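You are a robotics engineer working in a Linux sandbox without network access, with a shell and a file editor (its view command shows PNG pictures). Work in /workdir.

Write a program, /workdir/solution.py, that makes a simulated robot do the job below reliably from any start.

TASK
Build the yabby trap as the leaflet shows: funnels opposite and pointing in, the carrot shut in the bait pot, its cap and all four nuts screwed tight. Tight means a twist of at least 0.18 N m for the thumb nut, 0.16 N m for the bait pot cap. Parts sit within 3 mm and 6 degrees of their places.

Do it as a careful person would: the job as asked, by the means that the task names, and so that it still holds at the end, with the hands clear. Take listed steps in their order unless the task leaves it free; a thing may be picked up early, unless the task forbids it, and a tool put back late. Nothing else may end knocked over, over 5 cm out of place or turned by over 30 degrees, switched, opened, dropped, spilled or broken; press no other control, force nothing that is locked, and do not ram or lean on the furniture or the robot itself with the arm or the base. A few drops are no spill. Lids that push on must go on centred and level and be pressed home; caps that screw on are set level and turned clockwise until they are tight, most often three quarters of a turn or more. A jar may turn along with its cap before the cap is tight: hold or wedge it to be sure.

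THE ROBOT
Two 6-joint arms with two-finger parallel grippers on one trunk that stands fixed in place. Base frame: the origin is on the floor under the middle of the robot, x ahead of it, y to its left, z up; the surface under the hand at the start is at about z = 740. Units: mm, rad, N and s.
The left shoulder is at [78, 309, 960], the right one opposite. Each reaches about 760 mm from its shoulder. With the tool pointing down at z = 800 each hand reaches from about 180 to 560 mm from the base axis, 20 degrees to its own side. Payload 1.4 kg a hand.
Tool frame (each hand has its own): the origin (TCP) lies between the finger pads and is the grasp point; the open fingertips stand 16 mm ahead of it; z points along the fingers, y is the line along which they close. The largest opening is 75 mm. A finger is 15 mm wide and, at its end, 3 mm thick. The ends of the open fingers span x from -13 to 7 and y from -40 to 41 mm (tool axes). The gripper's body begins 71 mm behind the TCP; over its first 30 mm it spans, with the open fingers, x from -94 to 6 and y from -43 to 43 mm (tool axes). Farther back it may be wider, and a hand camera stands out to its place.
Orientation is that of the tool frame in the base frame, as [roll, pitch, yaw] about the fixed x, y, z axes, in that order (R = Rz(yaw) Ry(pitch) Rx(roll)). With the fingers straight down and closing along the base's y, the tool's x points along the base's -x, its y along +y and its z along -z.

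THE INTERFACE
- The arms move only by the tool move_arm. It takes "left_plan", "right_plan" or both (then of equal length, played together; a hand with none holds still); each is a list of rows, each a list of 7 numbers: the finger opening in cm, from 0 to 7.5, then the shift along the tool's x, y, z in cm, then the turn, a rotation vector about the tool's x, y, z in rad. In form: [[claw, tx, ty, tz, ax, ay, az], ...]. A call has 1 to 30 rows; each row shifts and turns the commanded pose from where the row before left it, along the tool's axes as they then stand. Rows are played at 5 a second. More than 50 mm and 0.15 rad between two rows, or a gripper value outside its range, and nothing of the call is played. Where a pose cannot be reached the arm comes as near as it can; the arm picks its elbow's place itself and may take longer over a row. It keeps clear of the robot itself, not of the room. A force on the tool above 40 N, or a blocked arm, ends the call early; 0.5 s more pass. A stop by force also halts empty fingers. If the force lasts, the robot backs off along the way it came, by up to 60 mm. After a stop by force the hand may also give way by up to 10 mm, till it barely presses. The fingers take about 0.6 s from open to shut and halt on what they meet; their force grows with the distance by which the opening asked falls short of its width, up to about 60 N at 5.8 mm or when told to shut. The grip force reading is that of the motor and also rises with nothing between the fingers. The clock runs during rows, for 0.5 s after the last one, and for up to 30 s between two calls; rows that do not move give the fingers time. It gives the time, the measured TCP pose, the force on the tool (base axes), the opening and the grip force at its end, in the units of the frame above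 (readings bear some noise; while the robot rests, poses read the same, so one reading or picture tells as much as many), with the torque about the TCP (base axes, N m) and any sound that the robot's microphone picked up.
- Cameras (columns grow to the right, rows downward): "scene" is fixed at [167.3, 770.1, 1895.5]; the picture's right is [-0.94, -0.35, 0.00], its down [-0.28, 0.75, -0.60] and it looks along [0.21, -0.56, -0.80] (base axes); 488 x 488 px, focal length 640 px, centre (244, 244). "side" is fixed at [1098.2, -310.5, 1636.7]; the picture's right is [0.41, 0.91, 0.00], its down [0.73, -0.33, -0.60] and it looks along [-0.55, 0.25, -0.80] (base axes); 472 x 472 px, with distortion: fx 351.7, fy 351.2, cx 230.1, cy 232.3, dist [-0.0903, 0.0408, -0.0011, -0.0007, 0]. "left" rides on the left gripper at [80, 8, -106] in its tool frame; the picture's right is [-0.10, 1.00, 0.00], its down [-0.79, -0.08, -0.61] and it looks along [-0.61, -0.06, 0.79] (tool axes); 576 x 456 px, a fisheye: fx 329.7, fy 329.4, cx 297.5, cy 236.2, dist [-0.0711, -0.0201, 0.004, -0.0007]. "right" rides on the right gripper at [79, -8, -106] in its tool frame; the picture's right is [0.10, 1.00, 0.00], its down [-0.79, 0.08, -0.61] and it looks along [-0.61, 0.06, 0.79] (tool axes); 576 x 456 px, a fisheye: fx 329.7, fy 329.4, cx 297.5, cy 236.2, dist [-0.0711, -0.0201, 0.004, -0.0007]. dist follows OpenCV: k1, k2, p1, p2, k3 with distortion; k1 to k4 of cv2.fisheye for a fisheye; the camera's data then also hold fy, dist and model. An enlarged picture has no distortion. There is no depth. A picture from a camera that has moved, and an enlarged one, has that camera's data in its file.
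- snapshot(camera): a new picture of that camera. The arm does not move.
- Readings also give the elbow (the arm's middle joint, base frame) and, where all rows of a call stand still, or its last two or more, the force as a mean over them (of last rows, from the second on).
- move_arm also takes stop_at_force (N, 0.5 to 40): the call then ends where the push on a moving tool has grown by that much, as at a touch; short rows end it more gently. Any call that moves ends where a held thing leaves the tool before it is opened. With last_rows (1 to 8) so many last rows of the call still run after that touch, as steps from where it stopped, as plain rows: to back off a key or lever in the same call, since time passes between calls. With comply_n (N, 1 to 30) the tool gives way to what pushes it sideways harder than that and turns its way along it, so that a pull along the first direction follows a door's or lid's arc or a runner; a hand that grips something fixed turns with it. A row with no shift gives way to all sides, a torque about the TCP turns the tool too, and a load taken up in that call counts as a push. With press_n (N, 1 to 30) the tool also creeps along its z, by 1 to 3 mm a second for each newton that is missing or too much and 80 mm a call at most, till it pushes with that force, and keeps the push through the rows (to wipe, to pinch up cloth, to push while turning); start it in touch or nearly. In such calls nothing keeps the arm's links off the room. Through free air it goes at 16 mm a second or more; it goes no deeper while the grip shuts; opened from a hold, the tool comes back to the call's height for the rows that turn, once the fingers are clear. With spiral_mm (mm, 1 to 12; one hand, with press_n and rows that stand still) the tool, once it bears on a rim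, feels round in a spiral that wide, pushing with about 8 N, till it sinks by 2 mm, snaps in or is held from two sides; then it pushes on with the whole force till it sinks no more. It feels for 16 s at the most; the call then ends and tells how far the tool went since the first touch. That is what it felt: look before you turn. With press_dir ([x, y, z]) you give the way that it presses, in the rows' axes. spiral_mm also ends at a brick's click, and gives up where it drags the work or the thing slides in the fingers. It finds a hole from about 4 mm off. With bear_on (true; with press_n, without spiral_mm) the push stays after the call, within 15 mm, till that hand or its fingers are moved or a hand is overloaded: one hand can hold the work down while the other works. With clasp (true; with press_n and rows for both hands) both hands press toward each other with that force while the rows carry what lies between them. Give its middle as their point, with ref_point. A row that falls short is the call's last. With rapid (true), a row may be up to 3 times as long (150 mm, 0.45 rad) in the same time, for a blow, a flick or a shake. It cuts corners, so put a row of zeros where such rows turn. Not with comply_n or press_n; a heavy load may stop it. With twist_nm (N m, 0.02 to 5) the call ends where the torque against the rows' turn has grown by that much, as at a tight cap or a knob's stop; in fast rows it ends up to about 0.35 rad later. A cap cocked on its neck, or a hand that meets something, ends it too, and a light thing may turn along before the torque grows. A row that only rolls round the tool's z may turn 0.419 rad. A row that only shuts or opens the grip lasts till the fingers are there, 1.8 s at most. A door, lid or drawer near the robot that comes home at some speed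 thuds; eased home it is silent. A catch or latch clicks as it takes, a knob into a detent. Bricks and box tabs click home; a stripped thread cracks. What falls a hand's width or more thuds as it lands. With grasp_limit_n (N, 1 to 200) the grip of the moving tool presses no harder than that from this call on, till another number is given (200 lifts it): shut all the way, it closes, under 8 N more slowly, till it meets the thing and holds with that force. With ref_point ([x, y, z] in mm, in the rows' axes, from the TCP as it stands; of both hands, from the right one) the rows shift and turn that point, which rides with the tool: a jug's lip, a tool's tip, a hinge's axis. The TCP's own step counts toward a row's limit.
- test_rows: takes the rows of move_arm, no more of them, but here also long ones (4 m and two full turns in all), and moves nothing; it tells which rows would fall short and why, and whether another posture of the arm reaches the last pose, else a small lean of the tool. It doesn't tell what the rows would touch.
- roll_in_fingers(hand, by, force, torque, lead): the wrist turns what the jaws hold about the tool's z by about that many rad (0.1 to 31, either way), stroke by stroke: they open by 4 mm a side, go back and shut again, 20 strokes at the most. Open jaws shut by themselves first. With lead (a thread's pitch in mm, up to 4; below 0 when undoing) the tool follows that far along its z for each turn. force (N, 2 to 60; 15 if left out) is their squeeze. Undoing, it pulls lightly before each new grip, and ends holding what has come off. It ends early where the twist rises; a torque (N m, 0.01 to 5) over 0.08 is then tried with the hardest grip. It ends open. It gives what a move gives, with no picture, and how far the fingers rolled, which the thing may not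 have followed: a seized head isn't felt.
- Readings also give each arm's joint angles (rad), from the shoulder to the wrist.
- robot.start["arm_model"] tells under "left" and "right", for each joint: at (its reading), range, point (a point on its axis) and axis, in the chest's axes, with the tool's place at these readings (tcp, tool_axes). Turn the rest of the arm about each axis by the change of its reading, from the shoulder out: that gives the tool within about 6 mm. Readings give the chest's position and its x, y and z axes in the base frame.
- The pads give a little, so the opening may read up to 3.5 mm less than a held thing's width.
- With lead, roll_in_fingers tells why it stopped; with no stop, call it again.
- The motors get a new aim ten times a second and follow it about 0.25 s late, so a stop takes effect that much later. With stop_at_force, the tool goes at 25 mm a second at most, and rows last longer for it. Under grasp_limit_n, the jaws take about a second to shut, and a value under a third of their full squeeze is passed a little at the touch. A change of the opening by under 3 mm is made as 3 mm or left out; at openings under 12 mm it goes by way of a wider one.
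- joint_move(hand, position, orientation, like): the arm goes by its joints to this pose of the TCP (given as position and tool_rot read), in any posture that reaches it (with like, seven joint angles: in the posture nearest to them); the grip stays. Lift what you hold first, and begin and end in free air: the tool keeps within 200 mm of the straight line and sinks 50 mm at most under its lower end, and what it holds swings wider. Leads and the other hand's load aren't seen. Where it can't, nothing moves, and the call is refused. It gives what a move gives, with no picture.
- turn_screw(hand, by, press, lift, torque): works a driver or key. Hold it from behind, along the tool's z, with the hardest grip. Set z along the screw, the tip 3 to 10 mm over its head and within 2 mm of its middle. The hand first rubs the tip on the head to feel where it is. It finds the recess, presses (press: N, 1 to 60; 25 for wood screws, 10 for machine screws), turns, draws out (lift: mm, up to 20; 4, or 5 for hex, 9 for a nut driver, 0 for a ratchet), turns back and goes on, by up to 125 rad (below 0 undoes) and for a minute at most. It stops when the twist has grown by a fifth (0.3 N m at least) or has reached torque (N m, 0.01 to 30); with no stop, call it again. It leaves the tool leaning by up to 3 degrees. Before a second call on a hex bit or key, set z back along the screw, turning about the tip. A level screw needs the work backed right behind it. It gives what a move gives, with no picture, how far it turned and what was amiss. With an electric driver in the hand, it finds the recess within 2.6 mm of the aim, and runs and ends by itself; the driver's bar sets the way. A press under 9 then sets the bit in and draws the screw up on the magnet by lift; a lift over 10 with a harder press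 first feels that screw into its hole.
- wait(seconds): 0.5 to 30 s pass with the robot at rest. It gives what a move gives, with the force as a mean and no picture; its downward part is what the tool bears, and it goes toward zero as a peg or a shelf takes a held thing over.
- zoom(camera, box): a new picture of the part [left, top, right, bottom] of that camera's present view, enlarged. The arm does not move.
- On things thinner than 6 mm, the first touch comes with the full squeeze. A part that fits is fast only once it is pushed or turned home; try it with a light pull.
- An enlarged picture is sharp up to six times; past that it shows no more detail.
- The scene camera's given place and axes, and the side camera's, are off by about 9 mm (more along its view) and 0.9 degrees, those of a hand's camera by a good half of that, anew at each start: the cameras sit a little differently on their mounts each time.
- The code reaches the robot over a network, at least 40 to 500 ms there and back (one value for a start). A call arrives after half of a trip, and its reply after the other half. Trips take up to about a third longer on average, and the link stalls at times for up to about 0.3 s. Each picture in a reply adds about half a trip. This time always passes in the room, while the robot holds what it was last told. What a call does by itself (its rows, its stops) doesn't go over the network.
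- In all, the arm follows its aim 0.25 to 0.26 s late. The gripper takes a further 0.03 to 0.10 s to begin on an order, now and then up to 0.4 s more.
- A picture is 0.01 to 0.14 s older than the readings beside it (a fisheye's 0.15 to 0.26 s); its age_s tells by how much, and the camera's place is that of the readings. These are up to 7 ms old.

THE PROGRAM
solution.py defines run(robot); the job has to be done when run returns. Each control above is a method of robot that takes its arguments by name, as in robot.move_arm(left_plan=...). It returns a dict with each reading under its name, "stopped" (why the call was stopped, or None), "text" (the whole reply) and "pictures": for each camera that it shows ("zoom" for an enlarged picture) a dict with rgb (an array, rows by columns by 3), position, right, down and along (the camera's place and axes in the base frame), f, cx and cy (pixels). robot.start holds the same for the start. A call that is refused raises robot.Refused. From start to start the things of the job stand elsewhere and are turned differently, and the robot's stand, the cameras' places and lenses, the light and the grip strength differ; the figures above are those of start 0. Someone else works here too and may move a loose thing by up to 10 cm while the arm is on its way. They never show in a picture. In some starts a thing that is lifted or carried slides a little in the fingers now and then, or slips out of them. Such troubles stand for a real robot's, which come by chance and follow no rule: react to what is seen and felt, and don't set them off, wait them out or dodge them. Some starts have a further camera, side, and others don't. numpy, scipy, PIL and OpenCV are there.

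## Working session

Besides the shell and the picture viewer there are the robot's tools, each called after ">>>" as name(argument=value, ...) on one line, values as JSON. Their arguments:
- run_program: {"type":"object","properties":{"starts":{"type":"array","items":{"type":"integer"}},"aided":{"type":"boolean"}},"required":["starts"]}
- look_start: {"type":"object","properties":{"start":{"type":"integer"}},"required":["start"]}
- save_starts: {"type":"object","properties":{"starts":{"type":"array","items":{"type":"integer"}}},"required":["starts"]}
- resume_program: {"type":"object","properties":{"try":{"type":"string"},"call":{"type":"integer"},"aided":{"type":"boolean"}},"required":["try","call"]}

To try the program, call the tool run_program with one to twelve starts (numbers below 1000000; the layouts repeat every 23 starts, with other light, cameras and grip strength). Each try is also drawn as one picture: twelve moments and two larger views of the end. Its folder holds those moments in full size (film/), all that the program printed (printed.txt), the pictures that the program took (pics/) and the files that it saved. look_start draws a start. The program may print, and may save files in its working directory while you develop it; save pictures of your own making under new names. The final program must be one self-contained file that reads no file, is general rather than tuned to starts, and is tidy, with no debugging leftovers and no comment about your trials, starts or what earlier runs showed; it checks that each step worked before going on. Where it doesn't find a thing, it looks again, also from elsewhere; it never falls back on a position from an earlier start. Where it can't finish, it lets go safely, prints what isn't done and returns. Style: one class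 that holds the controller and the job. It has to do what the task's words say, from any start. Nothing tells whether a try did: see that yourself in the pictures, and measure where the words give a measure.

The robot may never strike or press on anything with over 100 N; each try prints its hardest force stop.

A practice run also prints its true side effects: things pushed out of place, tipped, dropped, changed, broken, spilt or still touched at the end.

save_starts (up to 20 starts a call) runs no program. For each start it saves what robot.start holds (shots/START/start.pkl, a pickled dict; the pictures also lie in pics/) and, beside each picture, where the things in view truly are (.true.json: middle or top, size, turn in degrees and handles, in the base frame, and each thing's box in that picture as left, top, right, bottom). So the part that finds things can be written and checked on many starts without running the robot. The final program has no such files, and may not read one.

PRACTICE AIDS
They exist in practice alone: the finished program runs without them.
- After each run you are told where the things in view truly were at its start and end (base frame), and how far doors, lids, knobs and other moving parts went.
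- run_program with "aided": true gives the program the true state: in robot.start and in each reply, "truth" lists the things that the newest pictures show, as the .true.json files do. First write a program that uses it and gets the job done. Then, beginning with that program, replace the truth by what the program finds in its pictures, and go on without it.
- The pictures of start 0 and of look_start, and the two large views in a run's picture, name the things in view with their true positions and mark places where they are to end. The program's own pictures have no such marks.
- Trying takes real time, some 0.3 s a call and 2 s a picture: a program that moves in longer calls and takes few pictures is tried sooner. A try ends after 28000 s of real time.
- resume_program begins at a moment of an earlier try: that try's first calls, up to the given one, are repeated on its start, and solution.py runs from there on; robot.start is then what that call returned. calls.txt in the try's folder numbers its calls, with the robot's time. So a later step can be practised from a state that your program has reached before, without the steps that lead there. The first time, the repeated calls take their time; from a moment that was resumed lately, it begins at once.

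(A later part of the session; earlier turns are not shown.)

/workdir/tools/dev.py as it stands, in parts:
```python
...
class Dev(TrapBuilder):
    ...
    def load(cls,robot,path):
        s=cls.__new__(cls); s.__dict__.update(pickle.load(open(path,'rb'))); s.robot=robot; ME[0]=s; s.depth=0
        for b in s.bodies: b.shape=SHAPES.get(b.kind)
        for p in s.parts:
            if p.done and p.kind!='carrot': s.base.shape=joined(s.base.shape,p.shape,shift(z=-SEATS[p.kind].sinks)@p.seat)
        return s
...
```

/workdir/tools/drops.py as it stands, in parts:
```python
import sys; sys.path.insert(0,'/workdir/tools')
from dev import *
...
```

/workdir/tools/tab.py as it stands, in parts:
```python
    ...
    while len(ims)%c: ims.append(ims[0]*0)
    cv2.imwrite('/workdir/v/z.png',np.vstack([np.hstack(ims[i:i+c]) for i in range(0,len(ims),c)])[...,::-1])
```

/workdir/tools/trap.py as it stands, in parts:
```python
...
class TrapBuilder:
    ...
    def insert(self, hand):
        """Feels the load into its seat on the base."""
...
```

>>> run_program(starts=[299,300,301,303,305,307,310,311], aided=true)

```text
start 299: the program ran to its end; ended at 292 s after 166 calls; force stops 0; side effects: none; picture: runs/042_start299/film.png
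truly, at the start (base frame, mm): yabby trap base middle [588.0, -44.0, 811.0], turned -91.0 degrees; corner post middle [363.0, 331.0, 796.0], turned -104.0 degrees; mesh wall middle [550.0, 136.0, 800.0], turned 4.0 degrees; corner post middle [613.0, 405.0, 796.0], turned -123.0 degrees; mesh wall middle [546.0, 190.0, 800.0], turned 4.0 degrees; corner post middle [481.0, 392.0, 796.0], turned -119.0 degrees; funnel wall middle [541.0, 253.0, 800.0], turned 4.0 degrees; corner post middle [535.0, 365.0, 796.0], turned -114.0 degrees; funnel wall middle [537.0, 307.0, 800.0], turned 4.0 degrees; carrot chunk middle [399.0, -448.0, 764.0], turned 129.0 degrees; top rim middle [716.0, -431.0, 764.0], turned -1.0 degrees; thumb nut middle [566.0, -226.0, 746.0], turned -148.0 degrees; thumb nut middle [497.0, -278.0, 746.0], turned -42.0 degrees; thumb nut middle [361.0, 4.0, 746.0], turned -156.0 degrees; thumb nut middle [508.0, -442.0, 746.0], turned -153.0 degrees; bait pot cap middle [364.0, -307.0, 752.0], turned -96.0 degrees
truly, at the end (base frame, mm): yabby trap base middle [588.0, -44.0, 811.0], turned -91.0 degrees; corner post middle [394.0, 267.0, 796.0], turned -115.0 degrees; mesh wall middle [653.0, 129.0, 767.0], turned 33.0 degrees; corner post middle [621.0, 412.0, 796.0], turned -124.0 degrees; mesh wall middle [547.0, 185.0, 800.0], turned 4.0 degrees; corner post middle [481.0, 392.0, 796.0], turned -119.0 degrees; funnel wall middle [452.0, 240.0, 803.0], turned 6.0 degrees; corner post middle [535.0, 365.0, 796.0], turned -114.0 degrees; funnel wall middle [537.0, 307.0, 800.0], turned 4.0 degrees; carrot chunk middle [421.0, -405.0, 764.0], turned 137.0 degrees; top rim middle [716.0, -431.0, 764.0], turned -1.0 degrees; thumb nut middle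 [566.0, -226.0, 746.0], turned -148.0 degrees; thumb nut middle [493.0, -278.0, 746.0], turned -42.0 degrees; thumb nut middle [360.0, 3.0, 746.0], turned -159.0 degrees; thumb nut middle [508.0, -442.0, 746.0], turned -153.0 degrees; bait pot cap middle [388.0, -259.0, 752.0], turned -88.0 degrees
nut [ 493. -247.] 6 828
nut [358.   8.] 4 796
cap [ 399. -167.] 10 871
carrot [ 445. -327.] 9 886
post [640. 423.] 6 930
post [395. 196.] 9 926
mesh wall [608. 102.] 11 1016
funnel wall [444. 221.] 12 983

start 300: the program ran to its end; ended at 291 s after 166 calls; force stops 0; side effects: none; picture: runs/042_start300/film.png
truly, at the start (base frame, mm): yabby trap base middle [571.0, 102.0, 811.0], turned -82.0 degrees; corner post middle [348.0, 592.0, 796.0], turned -88.0 degrees; mesh wall middle [502.0, 292.0, 800.0], turned 3.0 degrees; corner post middle [309.0, 486.0, 796.0], turned -111.0 degrees; mesh wall middle [500.0, 346.0, 800.0], turned 3.0 degrees; corner post middle [482.0, 614.0, 796.0], turned -59.0 degrees; funnel wall middle [497.0, 409.0, 800.0], turned 3.0 degrees; corner post middle [510.0, 537.0, 796.0], turned -80.0 degrees; funnel wall middle [494.0, 463.0, 800.0], turned 3.0 degrees; carrot chunk middle [639.0, -403.0, 764.0], turned -81.0 degrees; top rim middle [585.0, -208.0, 764.0], turned -81.0 degrees; thumb nut middle [310.0, -175.0, 746.0], turned -104.0 degrees; thumb nut middle [558.0, -501.0, 746.0], turned 53.0 degrees; thumb nut middle [329.0, -18.0, 746.0], turned 48.0 degrees; thumb nut middle [318.0, 119.0, 746.0], turned 136.0 degrees; bait pot cap middle [382.0, -145.0, 752.0], turned -89.0 degrees
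truly, at the end (base frame, mm): yabby trap base middle [571.0, 102.0, 811.0], turned -82.0 degrees; corner post middle [348.0, 592.0, 796.0], turned -88.0 degrees; mesh wall middle [503.0, 290.0, 800.0], turned 3.0 degrees; corner post middle [309.0, 486.0, 796.0], turned -111.0 degrees; mesh wall middle [529.0, 320.0, 809.0], turned 3.0 degrees; corner post middle [538.0, 582.0, 796.0], turned -64.0 degrees; funnel wall middle [498.0, 412.0, 800.0], turned 3.0 degrees; corner post middle [652.0, 598.0, 751.0], turned -142.0 degrees; funnel wall middle [498.0, 467.0, 800.0], turned 3.0 degrees; carrot chunk middle [637.0, -395.0, 764.0], turned -81.0 degrees; top rim middle [585.0, -208.0, 764.0], turned -81.0 degrees; thumb nut middle [310.0, -175.0, 746.0], turned -104.0 degrees; thumb nut middle [558.0, -501.0, 746.0], turned 53.0 degrees; thumb nut middle [325.0, -15.0, 746.0], turned 48.0 degrees; thumb nut middle [314.0, 101.0, 746.0], turned 136.0 degrees; bait pot cap middle [380.0, -145.0, 752.0], turned -87.0 degrees
nut [285.  85.] 10 954
nut [311.  -4.] 8 881
cap [379. -73.] 8 867
carrot [ 626. -354.] 7 839
post [599. 451.] 12 1012
post [558. 582.] 9 961
mesh wall [540. 336.] 10 1004
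funnel wall [497. 400.] 3 897

start 301: the program ran to its end; ended at 305 s after 158 calls; force stops 0; side effects: none; picture: runs/042_start301/film.png
truly, at the start (base frame, mm): yabby trap base middle [610.0, 52.0, 811.0], turned -97.0 degrees; corner post middle [351.0, 443.0, 796.0], turned -120.0 degrees; mesh wall middle [556.0, 237.0, 800.0], turned 4.0 degrees; corner post middle [391.0, 382.0, 796.0], turned -98.0 degrees; mesh wall middle [552.0, 291.0, 800.0], turned 4.0 degrees; corner post middle [443.0, 519.0, 796.0], turned -52.0 degrees; funnel wall middle [548.0, 354.0, 800.0], turned 4.0 degrees; corner post middle [661.0, 483.0, 796.0], turned -82.0 degrees; funnel wall middle [544.0, 407.0, 800.0], turned 4.0 degrees; carrot chunk middle [493.0, -367.0, 764.0], turned 157.0 degrees; top rim middle [740.0, -278.0, 764.0], turned -17.0 degrees; thumb nut middle [504.0, -247.0, 746.0], turned 36.0 degrees; thumb nut middle [368.0, -115.0, 746.0], turned 107.0 degrees; thumb nut middle [248.0, -197.0, 746.0], turned 43.0 degrees; thumb nut middle [517.0, -525.0, 746.0], turned 108.0 degrees; bait pot cap middle [365.0, -267.0, 752.0], turned -46.0 degrees
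truly, at the end (base frame, mm): yabby trap base middle [610.0, 52.0, 811.0], turned -97.0 degrees; corner post middle [360.0, 249.0, 751.0], turned -101.0 degrees; mesh wall middle [565.0, 236.0, 772.0], turned 4.0 degrees; corner post middle [335.0, 313.0, 751.0], turned -115.0 degrees; mesh wall middle [552.0, 294.0, 800.0], turned 4.0 degrees; corner post middle [443.0, 519.0, 796.0], turned -52.0 degrees; funnel wall middle [546.0, 379.0, 807.0], turned 4.0 degrees; corner post middle [661.0, 483.0, 796.0], turned -82.0 degrees; funnel wall middle [544.0, 411.0, 800.0], turned 4.0 degrees; carrot chunk middle [495.0, -321.0, 764.0], turned 163.0 degrees; top rim middle [740.0, -278.0, 764.0], turned -17.0 degrees; thumb nut middle [504.0, -247.0, 746.0], turned 36.0 degrees; thumb nut middle [355.0, -94.0, 746.0], turned 110.0 degrees; thumb nut middle [252.0, -191.0, 746.0], turned 44.0 degrees; thumb nut middle [517.0, -525.0, 746.0], turned 108.0 degrees; bait pot cap middle [387.0, -189.0, 752.0], turned -34.0 degrees
nut [332. -46.] 10 943
nut [ 272. -155.] 8 869
cap [382. -93.] 11 903
carrot [ 491. -225.] 10 877
post [403. 239.] 10 910
post [413. 310.] 11 936
mesh wall [613. 211.] 9 1004
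funnel wall [561. 330.] 8 948

start 303: the program ran to its end; ended at 272 s after 162 calls; force stops 0; side effects: none; picture: runs/042_start303/film.png
truly, at the start (base frame, mm): yabby trap base middle [606.0, -49.0, 811.0], turned -89.0 degrees; corner post middle [521.0, 467.0, 796.0], turned -111.0 degrees; mesh wall middle [494.0, 129.0, 800.0], turned -1.0 degrees; corner post middle [418.0, 389.0, 796.0], turned -115.0 degrees; mesh wall middle [495.0, 183.0, 800.0], turned -1.0 degrees; corner post middle [670.0, 317.0, 796.0], turned -110.0 degrees; funnel wall middle [496.0, 246.0, 800.0], turned -1.0 degrees; corner post middle [479.0, 370.0, 796.0], turned -51.0 degrees; funnel wall middle [498.0, 300.0, 800.0], turned -1.0 degrees; carrot chunk middle [533.0, -380.0, 764.0], turned 58.0 degrees; top rim middle [771.0, -362.0, 764.0], turned -178.0 degrees; thumb nut middle [478.0, -237.0, 746.0], turned -108.0 degrees; thumb nut middle [343.0, -131.0, 746.0], turned -6.0 degrees; thumb nut middle [427.0, -232.0, 746.0], turned 114.0 degrees; thumb nut middle [457.0, -523.0, 746.0], turned 138.0 degrees; bait pot cap middle [394.0, -373.0, 752.0], turned 146.0 degrees
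truly, at the end (base frame, mm): yabby trap base middle [606.0, -49.0, 811.0], turned -89.0 degrees; corner post middle [521.0, 467.0, 796.0], turned -111.0 degrees; mesh wall middle [495.0, 128.0, 800.0], turned -1.0 degrees; corner post middle [418.0, 389.0, 796.0], turned -115.0 degrees; mesh wall middle [496.0, 187.0, 800.0], turned -1.0 degrees; corner post middle [670.0, 317.0, 796.0], turned -110.0 degrees; funnel wall middle [495.0, 251.0, 800.0], turned -1.0 degrees; corner post middle [563.0, 345.0, 751.0], turned 29.0 degrees; funnel wall middle [498.0, 305.0, 800.0], turned -1.0 degrees; carrot chunk middle [602.0, -316.0, 755.0], turned 91.0 degrees; top rim middle [771.0, -362.0, 764.0], turned -178.0 degrees; thumb nut middle [478.0, -237.0, 746.0], turned -107.0 degrees; thumb nut middle [343.0, -131.0, 746.0], turned -6.0 degrees; thumb nut middle [427.0, -232.0, 746.0], turned 114.0 degrees; thumb nut middle [470.0, -474.0, 746.0], turned 145.0 degrees; bait pot cap middle [396.0, -374.0, 752.0], turned 146.0 degrees
nut [ 486. -237.] 5 794
nut [ 486. -397.] 10 861
cap [ 401. -374.] 5 800
carrot [ 583. -249.] 10 936
post [531. 468.] 3 860
post [492. 249.] 12 984
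mesh wall [501. 131.] 6 896
funnel wall [498. 228.] 7 940

start 305: the program ran to its end; ended at 328 s after 163 calls; force stops 0; side effects: none; picture: runs/042_start305/film.png
truly, at the start (base frame, mm): yabby trap base middle [583.0, 15.0, 811.0], turned -91.0 degrees; corner post middle [438.0, 491.0, 796.0], turned -123.0 degrees; mesh wall middle [565.0, 194.0, 800.0], turned 0.0 degrees; corner post middle [422.0, 372.0, 796.0], turned -116.0 degrees; mesh wall middle [565.0, 248.0, 800.0], turned 0.0 degrees; corner post middle [485.0, 441.0, 796.0], turned -64.0 degrees; funnel wall middle [566.0, 311.0, 800.0], turned 0.0 degrees; corner post middle [414.0, 280.0, 796.0], turned -55.0 degrees; funnel wall middle [566.0, 365.0, 800.0], turned 0.0 degrees; carrot chunk middle [538.0, -314.0, 764.0], turned 155.0 degrees; top rim middle [719.0, -310.0, 764.0], turned -97.0 degrees; thumb nut middle [334.0, -155.0, 746.0], turned -2.0 degrees; thumb nut middle [417.0, -84.0, 746.0], turned 126.0 degrees; thumb nut middle [323.0, -413.0, 746.0], turned 98.0 degrees; thumb nut middle [378.0, -310.0, 746.0], turned 19.0 degrees; bait pot cap middle [392.0, -546.0, 752.0], turned -72.0 degrees
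truly, at the end (base frame, mm): yabby trap base middle [583.0, 15.0, 811.0], turned -91.0 degrees; corner post middle [438.0, 491.0, 796.0], turned -123.0 degrees; mesh wall middle [567.0, 195.0, 800.0], turned 0.0 degrees; corner post middle [422.0, 372.0, 796.0], turned -116.0 degrees; mesh wall middle [566.0, 248.0, 800.0], turned 0.0 degrees; corner post middle [611.0, 400.0, 751.0], turned -90.0 degrees; funnel wall middle [566.0, 311.0, 800.0], turned 0.0 degrees; corner post middle [326.0, 273.0, 751.0], turned 116.0 degrees; funnel wall middle [598.0, 442.0, 765.0], turned -6.0 degrees; carrot chunk middle [425.0, -202.0, 755.0], turned 107.0 degrees; top rim middle [719.0, -310.0, 764.0], turned -97.0 degrees; thumb nut middle [333.0, -156.0, 746.0], turned -2.0 degrees; thumb nut middle [417.0, -84.0, 746.0], turned 126.0 degrees; thumb nut middle [323.0, -413.0, 746.0], turned 98.0 degrees; thumb nut middle [380.0, -309.0, 746.0], turned 19.0 degrees; bait pot cap middle [392.0, -546.0, 752.0], turned -72.0 degrees
nut [ 389. -302.] 5 797
nut [ 338. -133.] 6 826
cap [ 405. -539.] 4 803
carrot [ 463. -166.] 12 901
post [394. 268.] 7 901
post [605. 413.] 8 967
mesh wall [554. 202.] 6 897
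funnel wall [576. 428.] 12 974

start 307: the program ran to its end; ended at 288 s after 167 calls; force stops 0; side effects: none; picture: runs/042_start307/film.png
truly, at the start (base frame, mm): yabby trap base middle [570.0, 112.0, 811.0], turned -91.0 degrees; corner post middle [354.0, 558.0, 796.0], turned -113.0 degrees; mesh wall middle [552.0, 291.0, 800.0], turned -3.0 degrees; corner post middle [416.0, 526.0, 796.0], turned -131.0 degrees; mesh wall middle [555.0, 345.0, 800.0], turned -3.0 degrees; corner post middle [663.0, 607.0, 796.0], turned -75.0 degrees; funnel wall middle [558.0, 408.0, 800.0], turned -3.0 degrees; corner post middle [573.0, 527.0, 796.0], turned -58.0 degrees; funnel wall middle [561.0, 462.0, 800.0], turned -3.0 degrees; carrot chunk middle [435.0, -298.0, 764.0], turned 106.0 degrees; top rim middle [677.0, -171.0, 764.0], turned -96.0 degrees; thumb nut middle [405.0, -93.0, 746.0], turned -32.0 degrees; thumb nut middle [487.0, -459.0, 746.0], turned 125.0 degrees; thumb nut middle [351.0, -255.0, 746.0], turned 115.0 degrees; thumb nut middle [384.0, -346.0, 746.0], turned -76.0 degrees; bait pot cap middle [329.0, -63.0, 752.0], turned 61.0 degrees
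truly, at the end (base frame, mm): yabby trap base middle [570.0, 112.0, 811.0], turned -91.0 degrees; corner post middle [294.0, 403.0, 751.0], turned -46.0 degrees; mesh wall middle [564.0, 288.0, 812.0], turned -4.0 degrees; corner post middle [416.0, 526.0, 796.0], turned -131.0 degrees; mesh wall middle [555.0, 347.0, 800.0], turned -3.0 degrees; corner post middle [663.0, 607.0, 796.0], turned -75.0 degrees; funnel wall middle [559.0, 410.0, 800.0], turned -3.0 degrees; corner post middle [575.0, 529.0, 796.0], turned -59.0 degrees; funnel wall middle [561.0, 463.0, 800.0], turned -3.0 degrees; carrot chunk middle [438.0, -293.0, 764.0], turned 107.0 degrees; top rim middle [677.0, -171.0, 764.0], turned -96.0 degrees; thumb nut middle [405.0, -93.0, 746.0], turned -32.0 degrees; thumb nut middle [492.0, -357.0, 746.0], turned 142.0 degrees; thumb nut middle [351.0, -255.0, 746.0], turned 115.0 degrees; thumb nut middle [384.0, -346.0, 746.0], turned -76.0 degrees; bait pot cap middle [323.0, -11.0, 752.0], turned 60.0 degrees
nut [ 476. -290.] 12 900
nut [ 386. -352.] 5 796
cap [325.  -0.] 12 981
carrot [ 446. -252.] 7 851
post [357. 464.] 10 940
post [616. 512.] 5 896
mesh wall [591. 282.] 8 973
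funnel wall [570. 448.] 3 897

start 310: the program ran to its end; ended at 282 s after 165 calls; force stops 0; side effects: none; picture: runs/042_start310/film.png
truly, at the start (base frame, mm): yabby trap base middle [638.0, 105.0, 811.0], turned -87.0 degrees; corner post middle [407.0, 534.0, 796.0], turned -88.0 degrees; mesh wall middle [472.0, 279.0, 800.0], turned -3.0 degrees; corner post middle [488.0, 553.0, 796.0], turned -84.0 degrees; mesh wall middle [475.0, 333.0, 800.0], turned -3.0 degrees; corner post middle [636.0, 560.0, 796.0], turned -110.0 degrees; funnel wall middle [478.0, 396.0, 800.0], turned -3.0 degrees; corner post middle [486.0, 501.0, 796.0], turned -91.0 degrees; funnel wall middle [481.0, 450.0, 800.0], turned -3.0 degrees; carrot chunk middle [382.0, -206.0, 764.0], turned 148.0 degrees; top rim middle [664.0, -214.0, 764.0], turned -93.0 degrees; thumb nut middle [436.0, 88.0, 746.0], turned 17.0 degrees; thumb nut middle [281.0, -305.0, 746.0], turned 141.0 degrees; thumb nut middle [406.0, -118.0, 746.0], turned 120.0 degrees; thumb nut middle [370.0, -7.0, 746.0], turned -115.0 degrees; bait pot cap middle [456.0, -192.0, 752.0], turned -9.0 degrees
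truly, at the end (base frame, mm): yabby trap base middle [638.0, 105.0, 811.0], turned -87.0 degrees; corner post middle [407.0, 534.0, 796.0], turned -88.0 degrees; mesh wall middle [474.0, 281.0, 800.0], turned -3.0 degrees; corner post middle [567.0, 499.0, 751.0], turned 70.0 degrees; mesh wall middle [476.0, 331.0, 800.0], turned -3.0 degrees; corner post middle [642.0, 557.0, 796.0], turned -111.0 degrees; funnel wall middle [479.0, 394.0, 800.0], turned -3.0 degrees; corner post middle [486.0, 501.0, 796.0], turned -91.0 degrees; funnel wall middle [485.0, 451.0, 800.0], turned -3.0 degrees; carrot chunk middle [385.0, -189.0, 764.0], turned 151.0 degrees; top rim middle [664.0, -214.0, 764.0], turned -93.0 degrees; thumb nut middle [435.0, 91.0, 746.0], turned 19.0 degrees; thumb nut middle [281.0, -305.0, 746.0], turned 141.0 degrees; thumb nut middle [382.0, -100.0, 746.0], turned 117.0 degrees; thumb nut middle [370.0, -7.0, 746.0], turned -115.0 degrees; bait pot cap middle [439.0, -198.0, 752.0], turned -8.0 degrees
nut [427.  84.] 6 825
nut [334. -80.] 10 950
cap [ 460. -187.] 5 802
carrot [ 388. -125.] 8 878
post [659. 537.] 6 906
post [538. 560.] 12 1042
mesh wall [469. 283.] 4 897
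funnel wall [481. 448.] 8 952

start 311: the program ran to its end; ended at 380 s after 219 calls; force stops 0; side effects: none; picture: runs/042_start311/film.png
truly, at the start (base frame, mm): yabby trap base middle [595.0, 47.0, 811.0], turned -87.0 degrees; corner post middle [477.0, 559.0, 796.0], turned -112.0 degrees; mesh wall middle [539.0, 244.0, 800.0], turned -1.0 degrees; corner post middle [438.0, 489.0, 796.0], turned -117.0 degrees; mesh wall middle [540.0, 298.0, 800.0], turned -1.0 degrees; corner post middle [647.0, 523.0, 796.0], turned -84.0 degrees; funnel wall middle [541.0, 361.0, 800.0], turned -1.0 degrees; corner post middle [488.0, 488.0, 796.0], turned -78.0 degrees; funnel wall middle [542.0, 415.0, 800.0], turned -1.0 degrees; carrot chunk middle [467.0, -436.0, 764.0], turned -132.0 degrees; top rim middle [639.0, -243.0, 764.0], turned -87.0 degrees; thumb nut middle [334.0, 70.0, 746.0], turned 157.0 degrees; thumb nut middle [382.0, -42.0, 746.0], turned -56.0 degrees; thumb nut middle [456.0, -313.0, 746.0], turned -88.0 degrees; thumb nut middle [676.0, -420.0, 746.0], turned -136.0 degrees; bait pot cap middle [381.0, -199.0, 752.0], turned 55.0 degrees
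truly, at the end (base frame, mm): yabby trap base middle [595.0, 47.0, 811.0], turned -87.0 degrees; corner post middle [506.0, 624.0, 751.0], turned 20.0 degrees; mesh wall middle [538.0, 240.0, 800.0], turned -1.0 degrees; corner post middle [438.0, 489.0, 796.0], turned -117.0 degrees; mesh wall middle [540.0, 300.0, 800.0], turned -1.0 degrees; corner post middle [674.0, 411.0, 766.0], turned -92.0 degrees; funnel wall middle [539.0, 363.0, 800.0], turned -1.0 degrees; corner post middle [488.0, 488.0, 796.0], turned -78.0 degrees; funnel wall middle [508.0, 418.0, 800.0], turned -1.0 degrees; carrot chunk middle [468.0, -430.0, 764.0], turned -131.0 degrees; top rim middle [639.0, -243.0, 764.0], turned -87.0 degrees; thumb nut middle [334.0, 70.0, 746.0], turned 157.0 degrees; thumb nut middle [373.0, -35.0, 746.0], turned -66.0 degrees; thumb nut middle [456.0, -313.0, 746.0], turned -88.0 degrees; thumb nut middle [673.0, -419.0, 746.0], turned -126.0 degrees; bait pot cap middle [393.0, -138.0, 752.0], turned 63.0 degrees
nut [ 662. -430.] 4 795
nut [338. -17.] 9 907
cap [380. -97.] 10 890
carrot [ 468. -399.] 7 844
post [478. 564.] 7 953
post [751. 329.] 11 1000
mesh wall [529. 240.] 5 893
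funnel wall [534. 346.] 3 898
```

```bash
cd /workdir; cat > /tmp/w5.py <<'E'
import sys,glob; sys.path.insert(0,'/workdir/tools')
from dev import *
ims=[]
for r in sorted(glob.glob('/workdir/runs/042_*')):
    d=pickle.load(open(r+'/drops.pkl','rb'))
    sh=[s for s in d['shots'] if s[0] and 'wall' in s[0]]
    for s in (sh[0],sh[2]) if len(sh)>2 else sh[:2]:
        im=cv2.resize(s[2]['rgb'],(400,317),interpolation=cv2.INTER_AREA); cv2.putText(im,r[-3:]+' '+s[0],(5,18),0,.55,(255,255,0),2); ims.append(im)
c=4
while len(ims)%c: ims.append(ims[0]*0)
cv2.imwrite('/workdir/v/z.png',np.vstack([np.hstack(ims[i:i+c]) for i in range(0,len(ims),c)])[...,::-1])
E
python3 /tmp/w5.py
```

```text
(no output)
```

View /workdir/v/z.png

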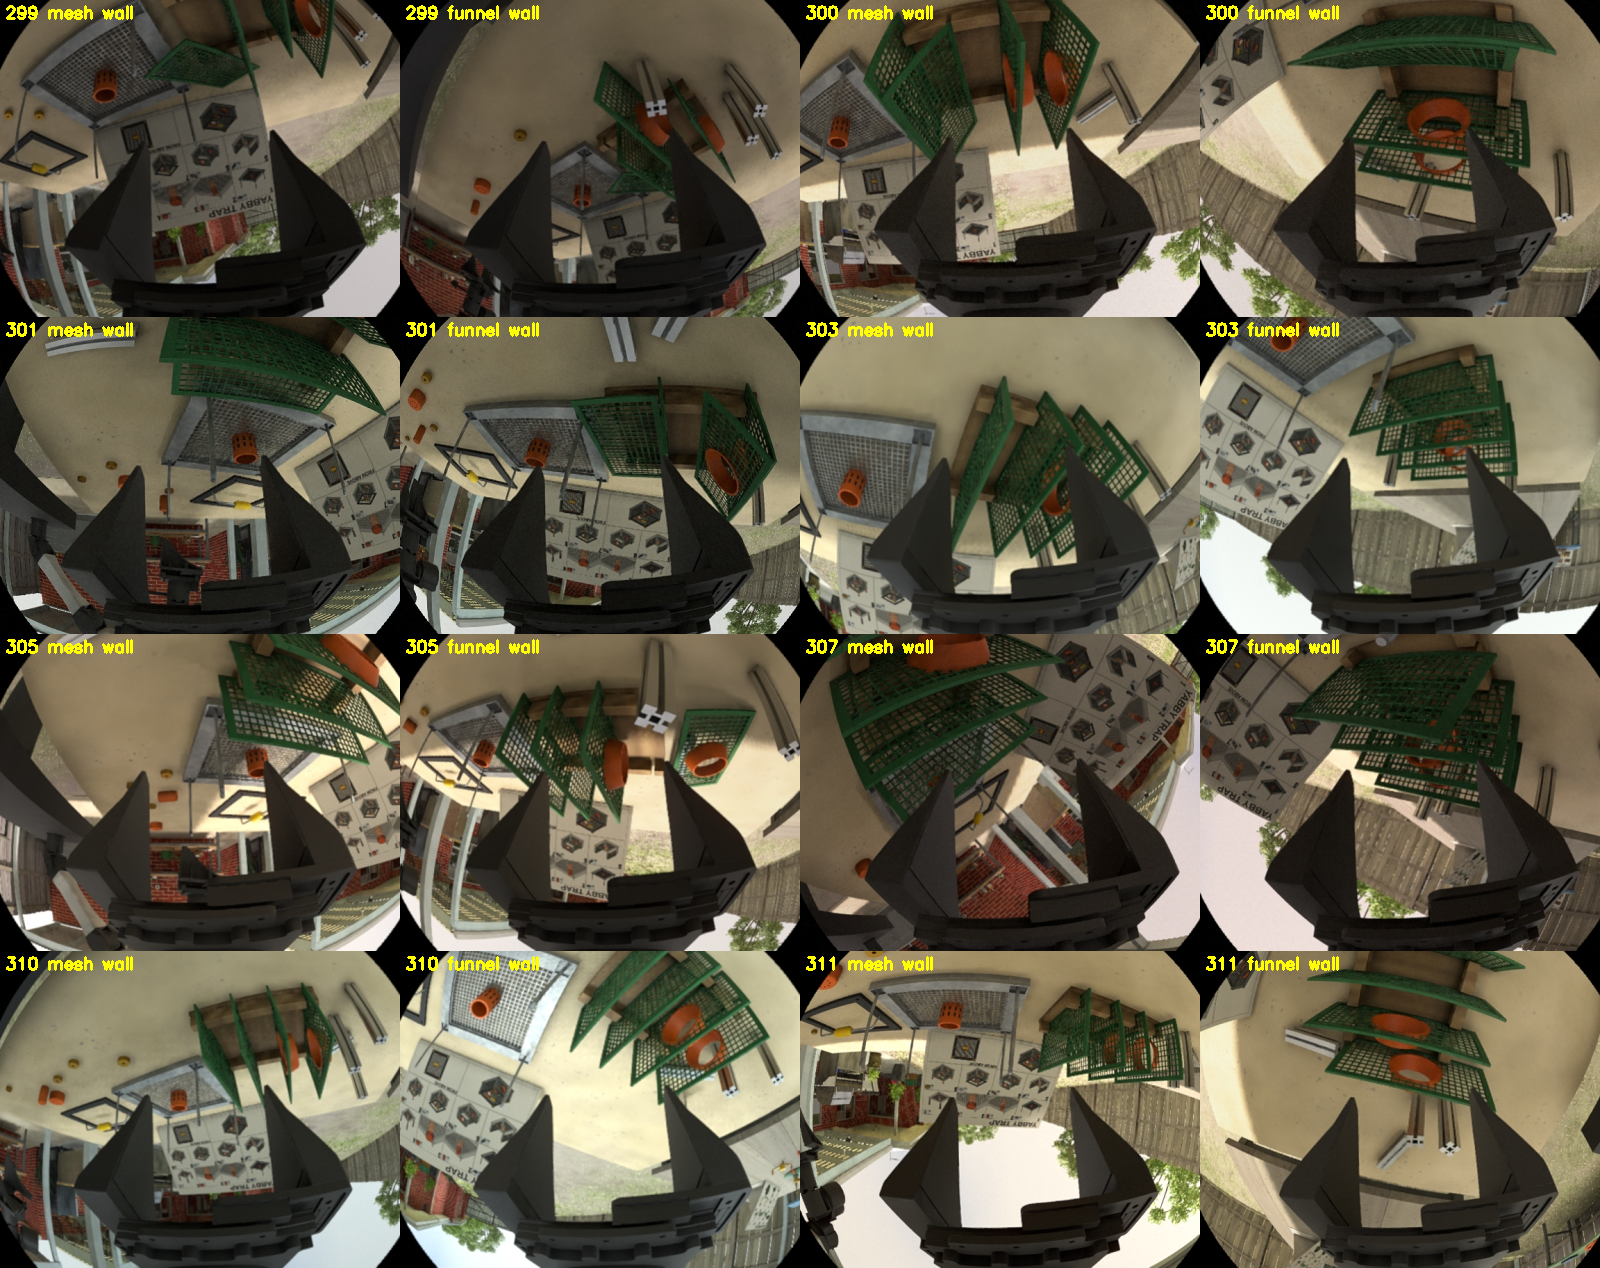

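```bash
cd /workdir; wc -l src/*.py; cat tools/build.sh; cat tools/mockall.sh; ls runs | tail -30
```

```text
   538 src/a_geometry.py
   359 src/b_vision.py
   462 src/c_core.py
   176 src/d_find.py
   277 src/e_handle.py
   270 src/f_fit.py
   146 src/g_job.py
  2228 total
#!/bin/bash
cd /workdir/src; cat [a-z]_*.py > /workdir/tools/trap.tmp && mv /workdir/tools/trap.tmp /workdir/tools/trap.py
#!/bin/bash
cd /workdir; tools/build.sh; export OMP_NUM_THREADS=1 OPENBLAS_NUM_THREADS=1
python3 tools/mock0.py 0 1 2 3 4 5 6 7 8 9 10 > /tmp/ma.txt 2>&1 &  python3 tools/mock0.py 11 12 13 14 15 16 17 18 19 20 21 22 > /tmp/mb.txt 2>&1; wait
cat /tmp/ma.txt /tmp/mb.txt | uniq | grep -v "hand_over funnel.*P(200 30\|trap is built\|draw_rim" | sed 's/ 740 y/ y/; s/ t0)//; s/set_aside//; s/ -> P(/>/; s/calls.*//' | tr -s ' \n' ' ' | sed 's/LAYOUT/\n/g'
039_start318
039_start319
039_start320
039_start321
039_start322
039_start323
039_start324
039_start325
039_start326
040_start0
041_start327
041_start328
041_start329
041_start330
041_start331
041_start345
041_start346
041_start348
041_start349
041_start362
041_start363
041_start367
042_start299
042_start300
042_start301
042_start303
042_start305
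042_start307
042_start310
042_start311
```

```bash
cd /workdir; cat src/d_find.py
```

```text
    # -------------------------------------------------------------- finding the parts

    def missing(self, kind=None):
        return [part for part in self.parts if not part.known and kind in (None, part.kind)
                and part is not self.leaflet]

    def suppose(self, camera, part, x, y, yaw, tilt=0.0):
        """Believes a part to rest on the table or in the base, on the line of sight on which a camera has its mark."""
        sign, eye = MARKS[part.kind], self.pose(self.cameras[camera])[:3, 3]
        posture, sigmas = tilted(part.kind, tilt), np.add(sign.sigmas, [0, 0, 0.26 * bool(tilt), 0, 0, 0])
        if self.base.known and np.abs(carry(inverse(self.pose(self.base)), [(x, y, TABLE)])).max() < 127:
            posture, sigmas = shift(z=7) @ posture, sigmas + [0.08, 0.08, 0, 0, 0, 3]
        sight, point = np.array([x, y, TABLE + sign.height]) - eye, carry(posture, [(0, 0, sign.height)])[0]
        x, y, _ = eye + sight * (TABLE + point[2] - eye[2]) / sight[2]
        self.rebase(part, None, on_table(x, y, yaw) @ shift(-point[0]) @ posture, sigmas, inverse(posture))
        pose = self.relation(self.cameras[camera], part)[0]
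        across = np.linalg.svd([inverse(pose)[:3, 3] - [0, 0, sign.height]])[2][1:] @ adjoint(shift(z=-sign.height))[3:]
        self.learn(self.cameras[camera], part, pose, across.T @ across / sign.doubt ** 2)

    def is_new(self, picture, part, place):
        """Whether a part at a place would be in plain view, and not be one of those known."""
        camera, mark_point = picture["camera"], carry(place, [(0, 0, MARKS[part.kind].height)])
        eye = self.pose(self.cameras[camera])
        points = carry(inverse(eye), np.vstack([mark_point, carry(place, part.shape.edges[:, 0])]))
        scenery = self.scenery(camera, part, eye)
        shown = in_picture(picture, points) & ~hidden(points, scenery.solids, scenery.balls)
        return (shown[0] and shown.mean() > 0.6 and min(out_from(hand, place) for hand in SIDE) < 830 - 80 * (part.kind != "rim")
                and room_between(self.solids(), np.c_[mark_point, 0]) > (0 if part.strayed and part.kind in ROUND else 18))

    def confirm(self, camera, part, x, y, yaw):
        """Tests a guess in an enlarged picture; a part that fits is known from then on."""
        hint, trials = part.local, []
        self.suppose(camera, part, x, y, yaw)
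        picture = self.close_up(camera, self.outline(part), 3 * MARKS[part.kind].doubt + 8)
        postures = [(yaw + turn, 0.0) for turn in MARKS[part.kind].yaws]
        if part.strayed and part.kind in ROUND:
            postures += [(turn, PI / 2) for turn in ALL_ROUND[::2]]
        for posture in postures:
            self.suppose(camera, part, x, y, *posture)
            fit = self.match(picture, part)
            trials.append((proof(fit, part.kind) - 0.03 * posture[1], posture, fit))
        merit, posture, fit = max(trials, key=lambda trial: trial[:2])
        if merit < MARKS[part.kind].least:
            part.local = hint
            return False
        self.suppose(camera, part, x, y, *posture)
        self.learn(self.cameras[camera], part, fit.seen, fit.information)
        part.known = True
        return True

    def fill_rack(self):
        """Believes the walls to stand in the rack, the mesh walls first and the funnels facing away from them."""
        for wall, slot in zip([part for part in self.parts if "wall" in part.kind], RACK_SLOTS):
            self.rebase(wall, self.rack, slot, RACKED)
            wall.known = True

    def orient_rack(self):
        """Turns the rack round if the pictures of the survey show the funnels on its other side."""
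        rings = RACK_SLOTS[2:] @ shift(0, 10, WALL_HEIGHT / 2) @ spin(0, PI / 2)
        funnels, shown = carry(rings, np.c_[circle(29), np.zeros(24)]), np.zeros(2)
        for (picture, eye), way in itertools.product(self.views, (0, 1)):
            points = carry(inverse(eye) @ self.pose(self.rack) @ spin(2, way * PI), funnels)
            shown[way] += likeness(sample(picture, picture["rgb"], points), "orange")[in_picture(picture, points)].sum()
        if shown[1] > shown[0]:
            self.rebase(self.rack, None, self.pose(self.rack) @ spin(2, PI), [1e-4, 1e-4, 0.01, 3, 3, 0.05])
            self.fill_rack()

    def find_leaflet(self):
        """Seeks the leaflet, which has to be kept clear of, behind the rack in the pictures of the survey."""
        leaflet, guess, best = self.leaflet, self.pose(self.rack) @ shift(265, -155), 0.62
        spread = np.diag(np.square([0.005, 0.005, 0.15, 70, 70, 5]))
        for picture, eye in self.views:
            if in_picture(picture, carry(inverse(eye) @ guess, leaflet.shape.edges[:, 0])).mean() > 0.7:
                fit = fit_edges(picture, leaflet.shape, inverse(eye) @ guess, spread, OPEN_VIEW)
                if fit is not None and fit.match > best:
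                    leaflet.local, leaflet.known, best = eye @ fit.pose, True, fit.match

    def look(self, camera):
        """Takes a picture, gets the camera's bearings from the base, and tries what may be a missing part."""
        picture = self.picture(camera)
        if self.base.known:
            self.measure(picture, self.base, 0.55)
        for kind in MARKS:
            eye, rates = self.relation(None, self.cameras[camera])
            sure = np.trace(rates[:3] @ self.covariance @ rates[:3].T) < 0.016 ** 2
            if not self.missing(kind) or not (sure or kind == "base"):
                continue
            failures, strayed = 0, self.missing(kind)[0].strayed
            alike = [(self.pose(part) @ part.shape.solids[0][0], part.shape.solids[0][1]) for part in self.parts
                     if part.known and part.kind in (*ROUND, "base") and kind in ROUND]
            for guess in guesses(picture, eye, kind, alike, 0.65 if strayed else 0.35):
                if self.missing(kind) and failures < 4 and self.is_new(picture, self.missing(kind)[0], on_table(*guess)):
                    failures += not self.confirm(camera, self.missing(kind)[0], *guess)
            if kind == "rack" and self.rack.known:
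                self.fill_rack()
        if sure and self.table_depth is None:
            self.views.append((dict(picture, features={}), eye))

    def look_out(self, hand, bearing, pitch):
        """Looks over the table from high up, at a bearing from the shoulder that counts outward."""
        side = SIDE[hand]
        pose = shift(60, 300 * side) @ spin(2, bearing * side) @ shift(130 + 280 * pitch, 0, 990 + 200 * pitch)
        if self.arms[hand].load is None:
            self.arms[hand].claw = 75.0
            if self.travel(hand, pose @ spin(1, -pitch) @ DOWN):
                self.look(hand)

    def look_from_outside(self):
        for camera in sorted(set(self.cameras) - set(SIDE)):
            self.look(camera)

    def search(self, kind=None):
        """Looks, from one place after another, until no part (of a kind) is missing."""
        for camera in sorted(self.cameras, key=lambda camera: camera in SIDE):
            if self.missing(kind):
                self.look(camera)
        for round_ in range(16):
            if not self.missing(kind):
                return
            hint = self.missing(kind)[0].local
            hands = sorted((hand for hand in SIDE if self.arms[hand].load is None), key=lambda hand: out_from(hand, hint))
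            if round_ % 4 == 3 or not hands:
                self.look_from_outside()
            elif round_ % 4 < 2 and hint[2, 3]:
                hand = hands[0] if round_ < 8 else hands[-1]
                tools = self.viewpoints(hand, hint[:3, 3], (270, 420))[0]
                self.arms[hand].claw = 75.0
                if any(self.travel(hand, tool) for tool in tools[:4]):
                    self.look(hand)
            else:
                for hand in hands:
                    self.look_out(hand, self.random.uniform(-0.8, 1.2), self.random.uniform(0.2, 0.6))
        if self.missing(kind):
            raise Setback(f"the {self.missing(kind)[0].kind} is nowhere to be seen")

    def recheck(self):
        """Finds the loose parts again that the fixed cameras show to have gone, and rights those that have toppled."""
        pictures = [self.picture(camera) for camera in sorted(set(self.cameras) - set(SIDE))]
        for part in self.parts:
            if part.known and part.parent is None and part.kind in HOLDS:
                fits = [(self.match(picture, part), picture["camera"]) for picture in pictures]
                fits = [(fit.match, camera) for fit, camera in fits if fit is not None]
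                if fits and max(fits)[0] < 0.5 and not any(self.see(camera, part) for _, camera in fits):
                    print(f"Setback: {self.lose(part, 'has been moved')}.")
        self.search()
        for part in self.parts * 2:
            if part.kind in TOPPLING and part.parent is None and self.pose(part)[2, 2] < 0.7:
                self.turn_over(part)

    def calibrate(self, hand):
        """Looks at the base from postures that differ widely, to learn the errors of an arm."""
        joints = self.viewpoints(hand, carry(self.pose(self.base), [(0, 0, 40)])[0], (250, 450))[1]
        visited = [self.true_joints(hand)]
        for _ in range(2 if len(joints) else 0):
            visited.append(joints[np.argmax(length(joints[:, None] - visited).min(1))])
            if self.travel(hand, self.stand(hand) @ links(hand, visited[-1])[6] @ self.arms[hand].tool.local):
                self.look(hand)

    def survey(self):
        """Finds the parts and the table's edge, and calibrates the arms and cameras on the way."""
        for hand, arm in self.arms.items():
            self.measure(dict(self.lenses[hand], camera=hand), arm.tool)
            self.look_out(hand, 0.0, 0.4)
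            self.look_out(hand, 0.7, 0.4)
        self.look_from_outside()
        self.search("base")
        for hand in SIDE:
            self.look_out(hand, -0.7, 0.25)
            self.calibrate(hand)
            self.look_out(hand, 0.3, 0.3)
        self.search()
        self.orient_rack()
        self.find_leaflet()
        things = np.vstack([self.outline(part) for part in self.parts if part is not self.leaflet])
        self.table_depth, self.views = table_depth(self.views, things), []
```

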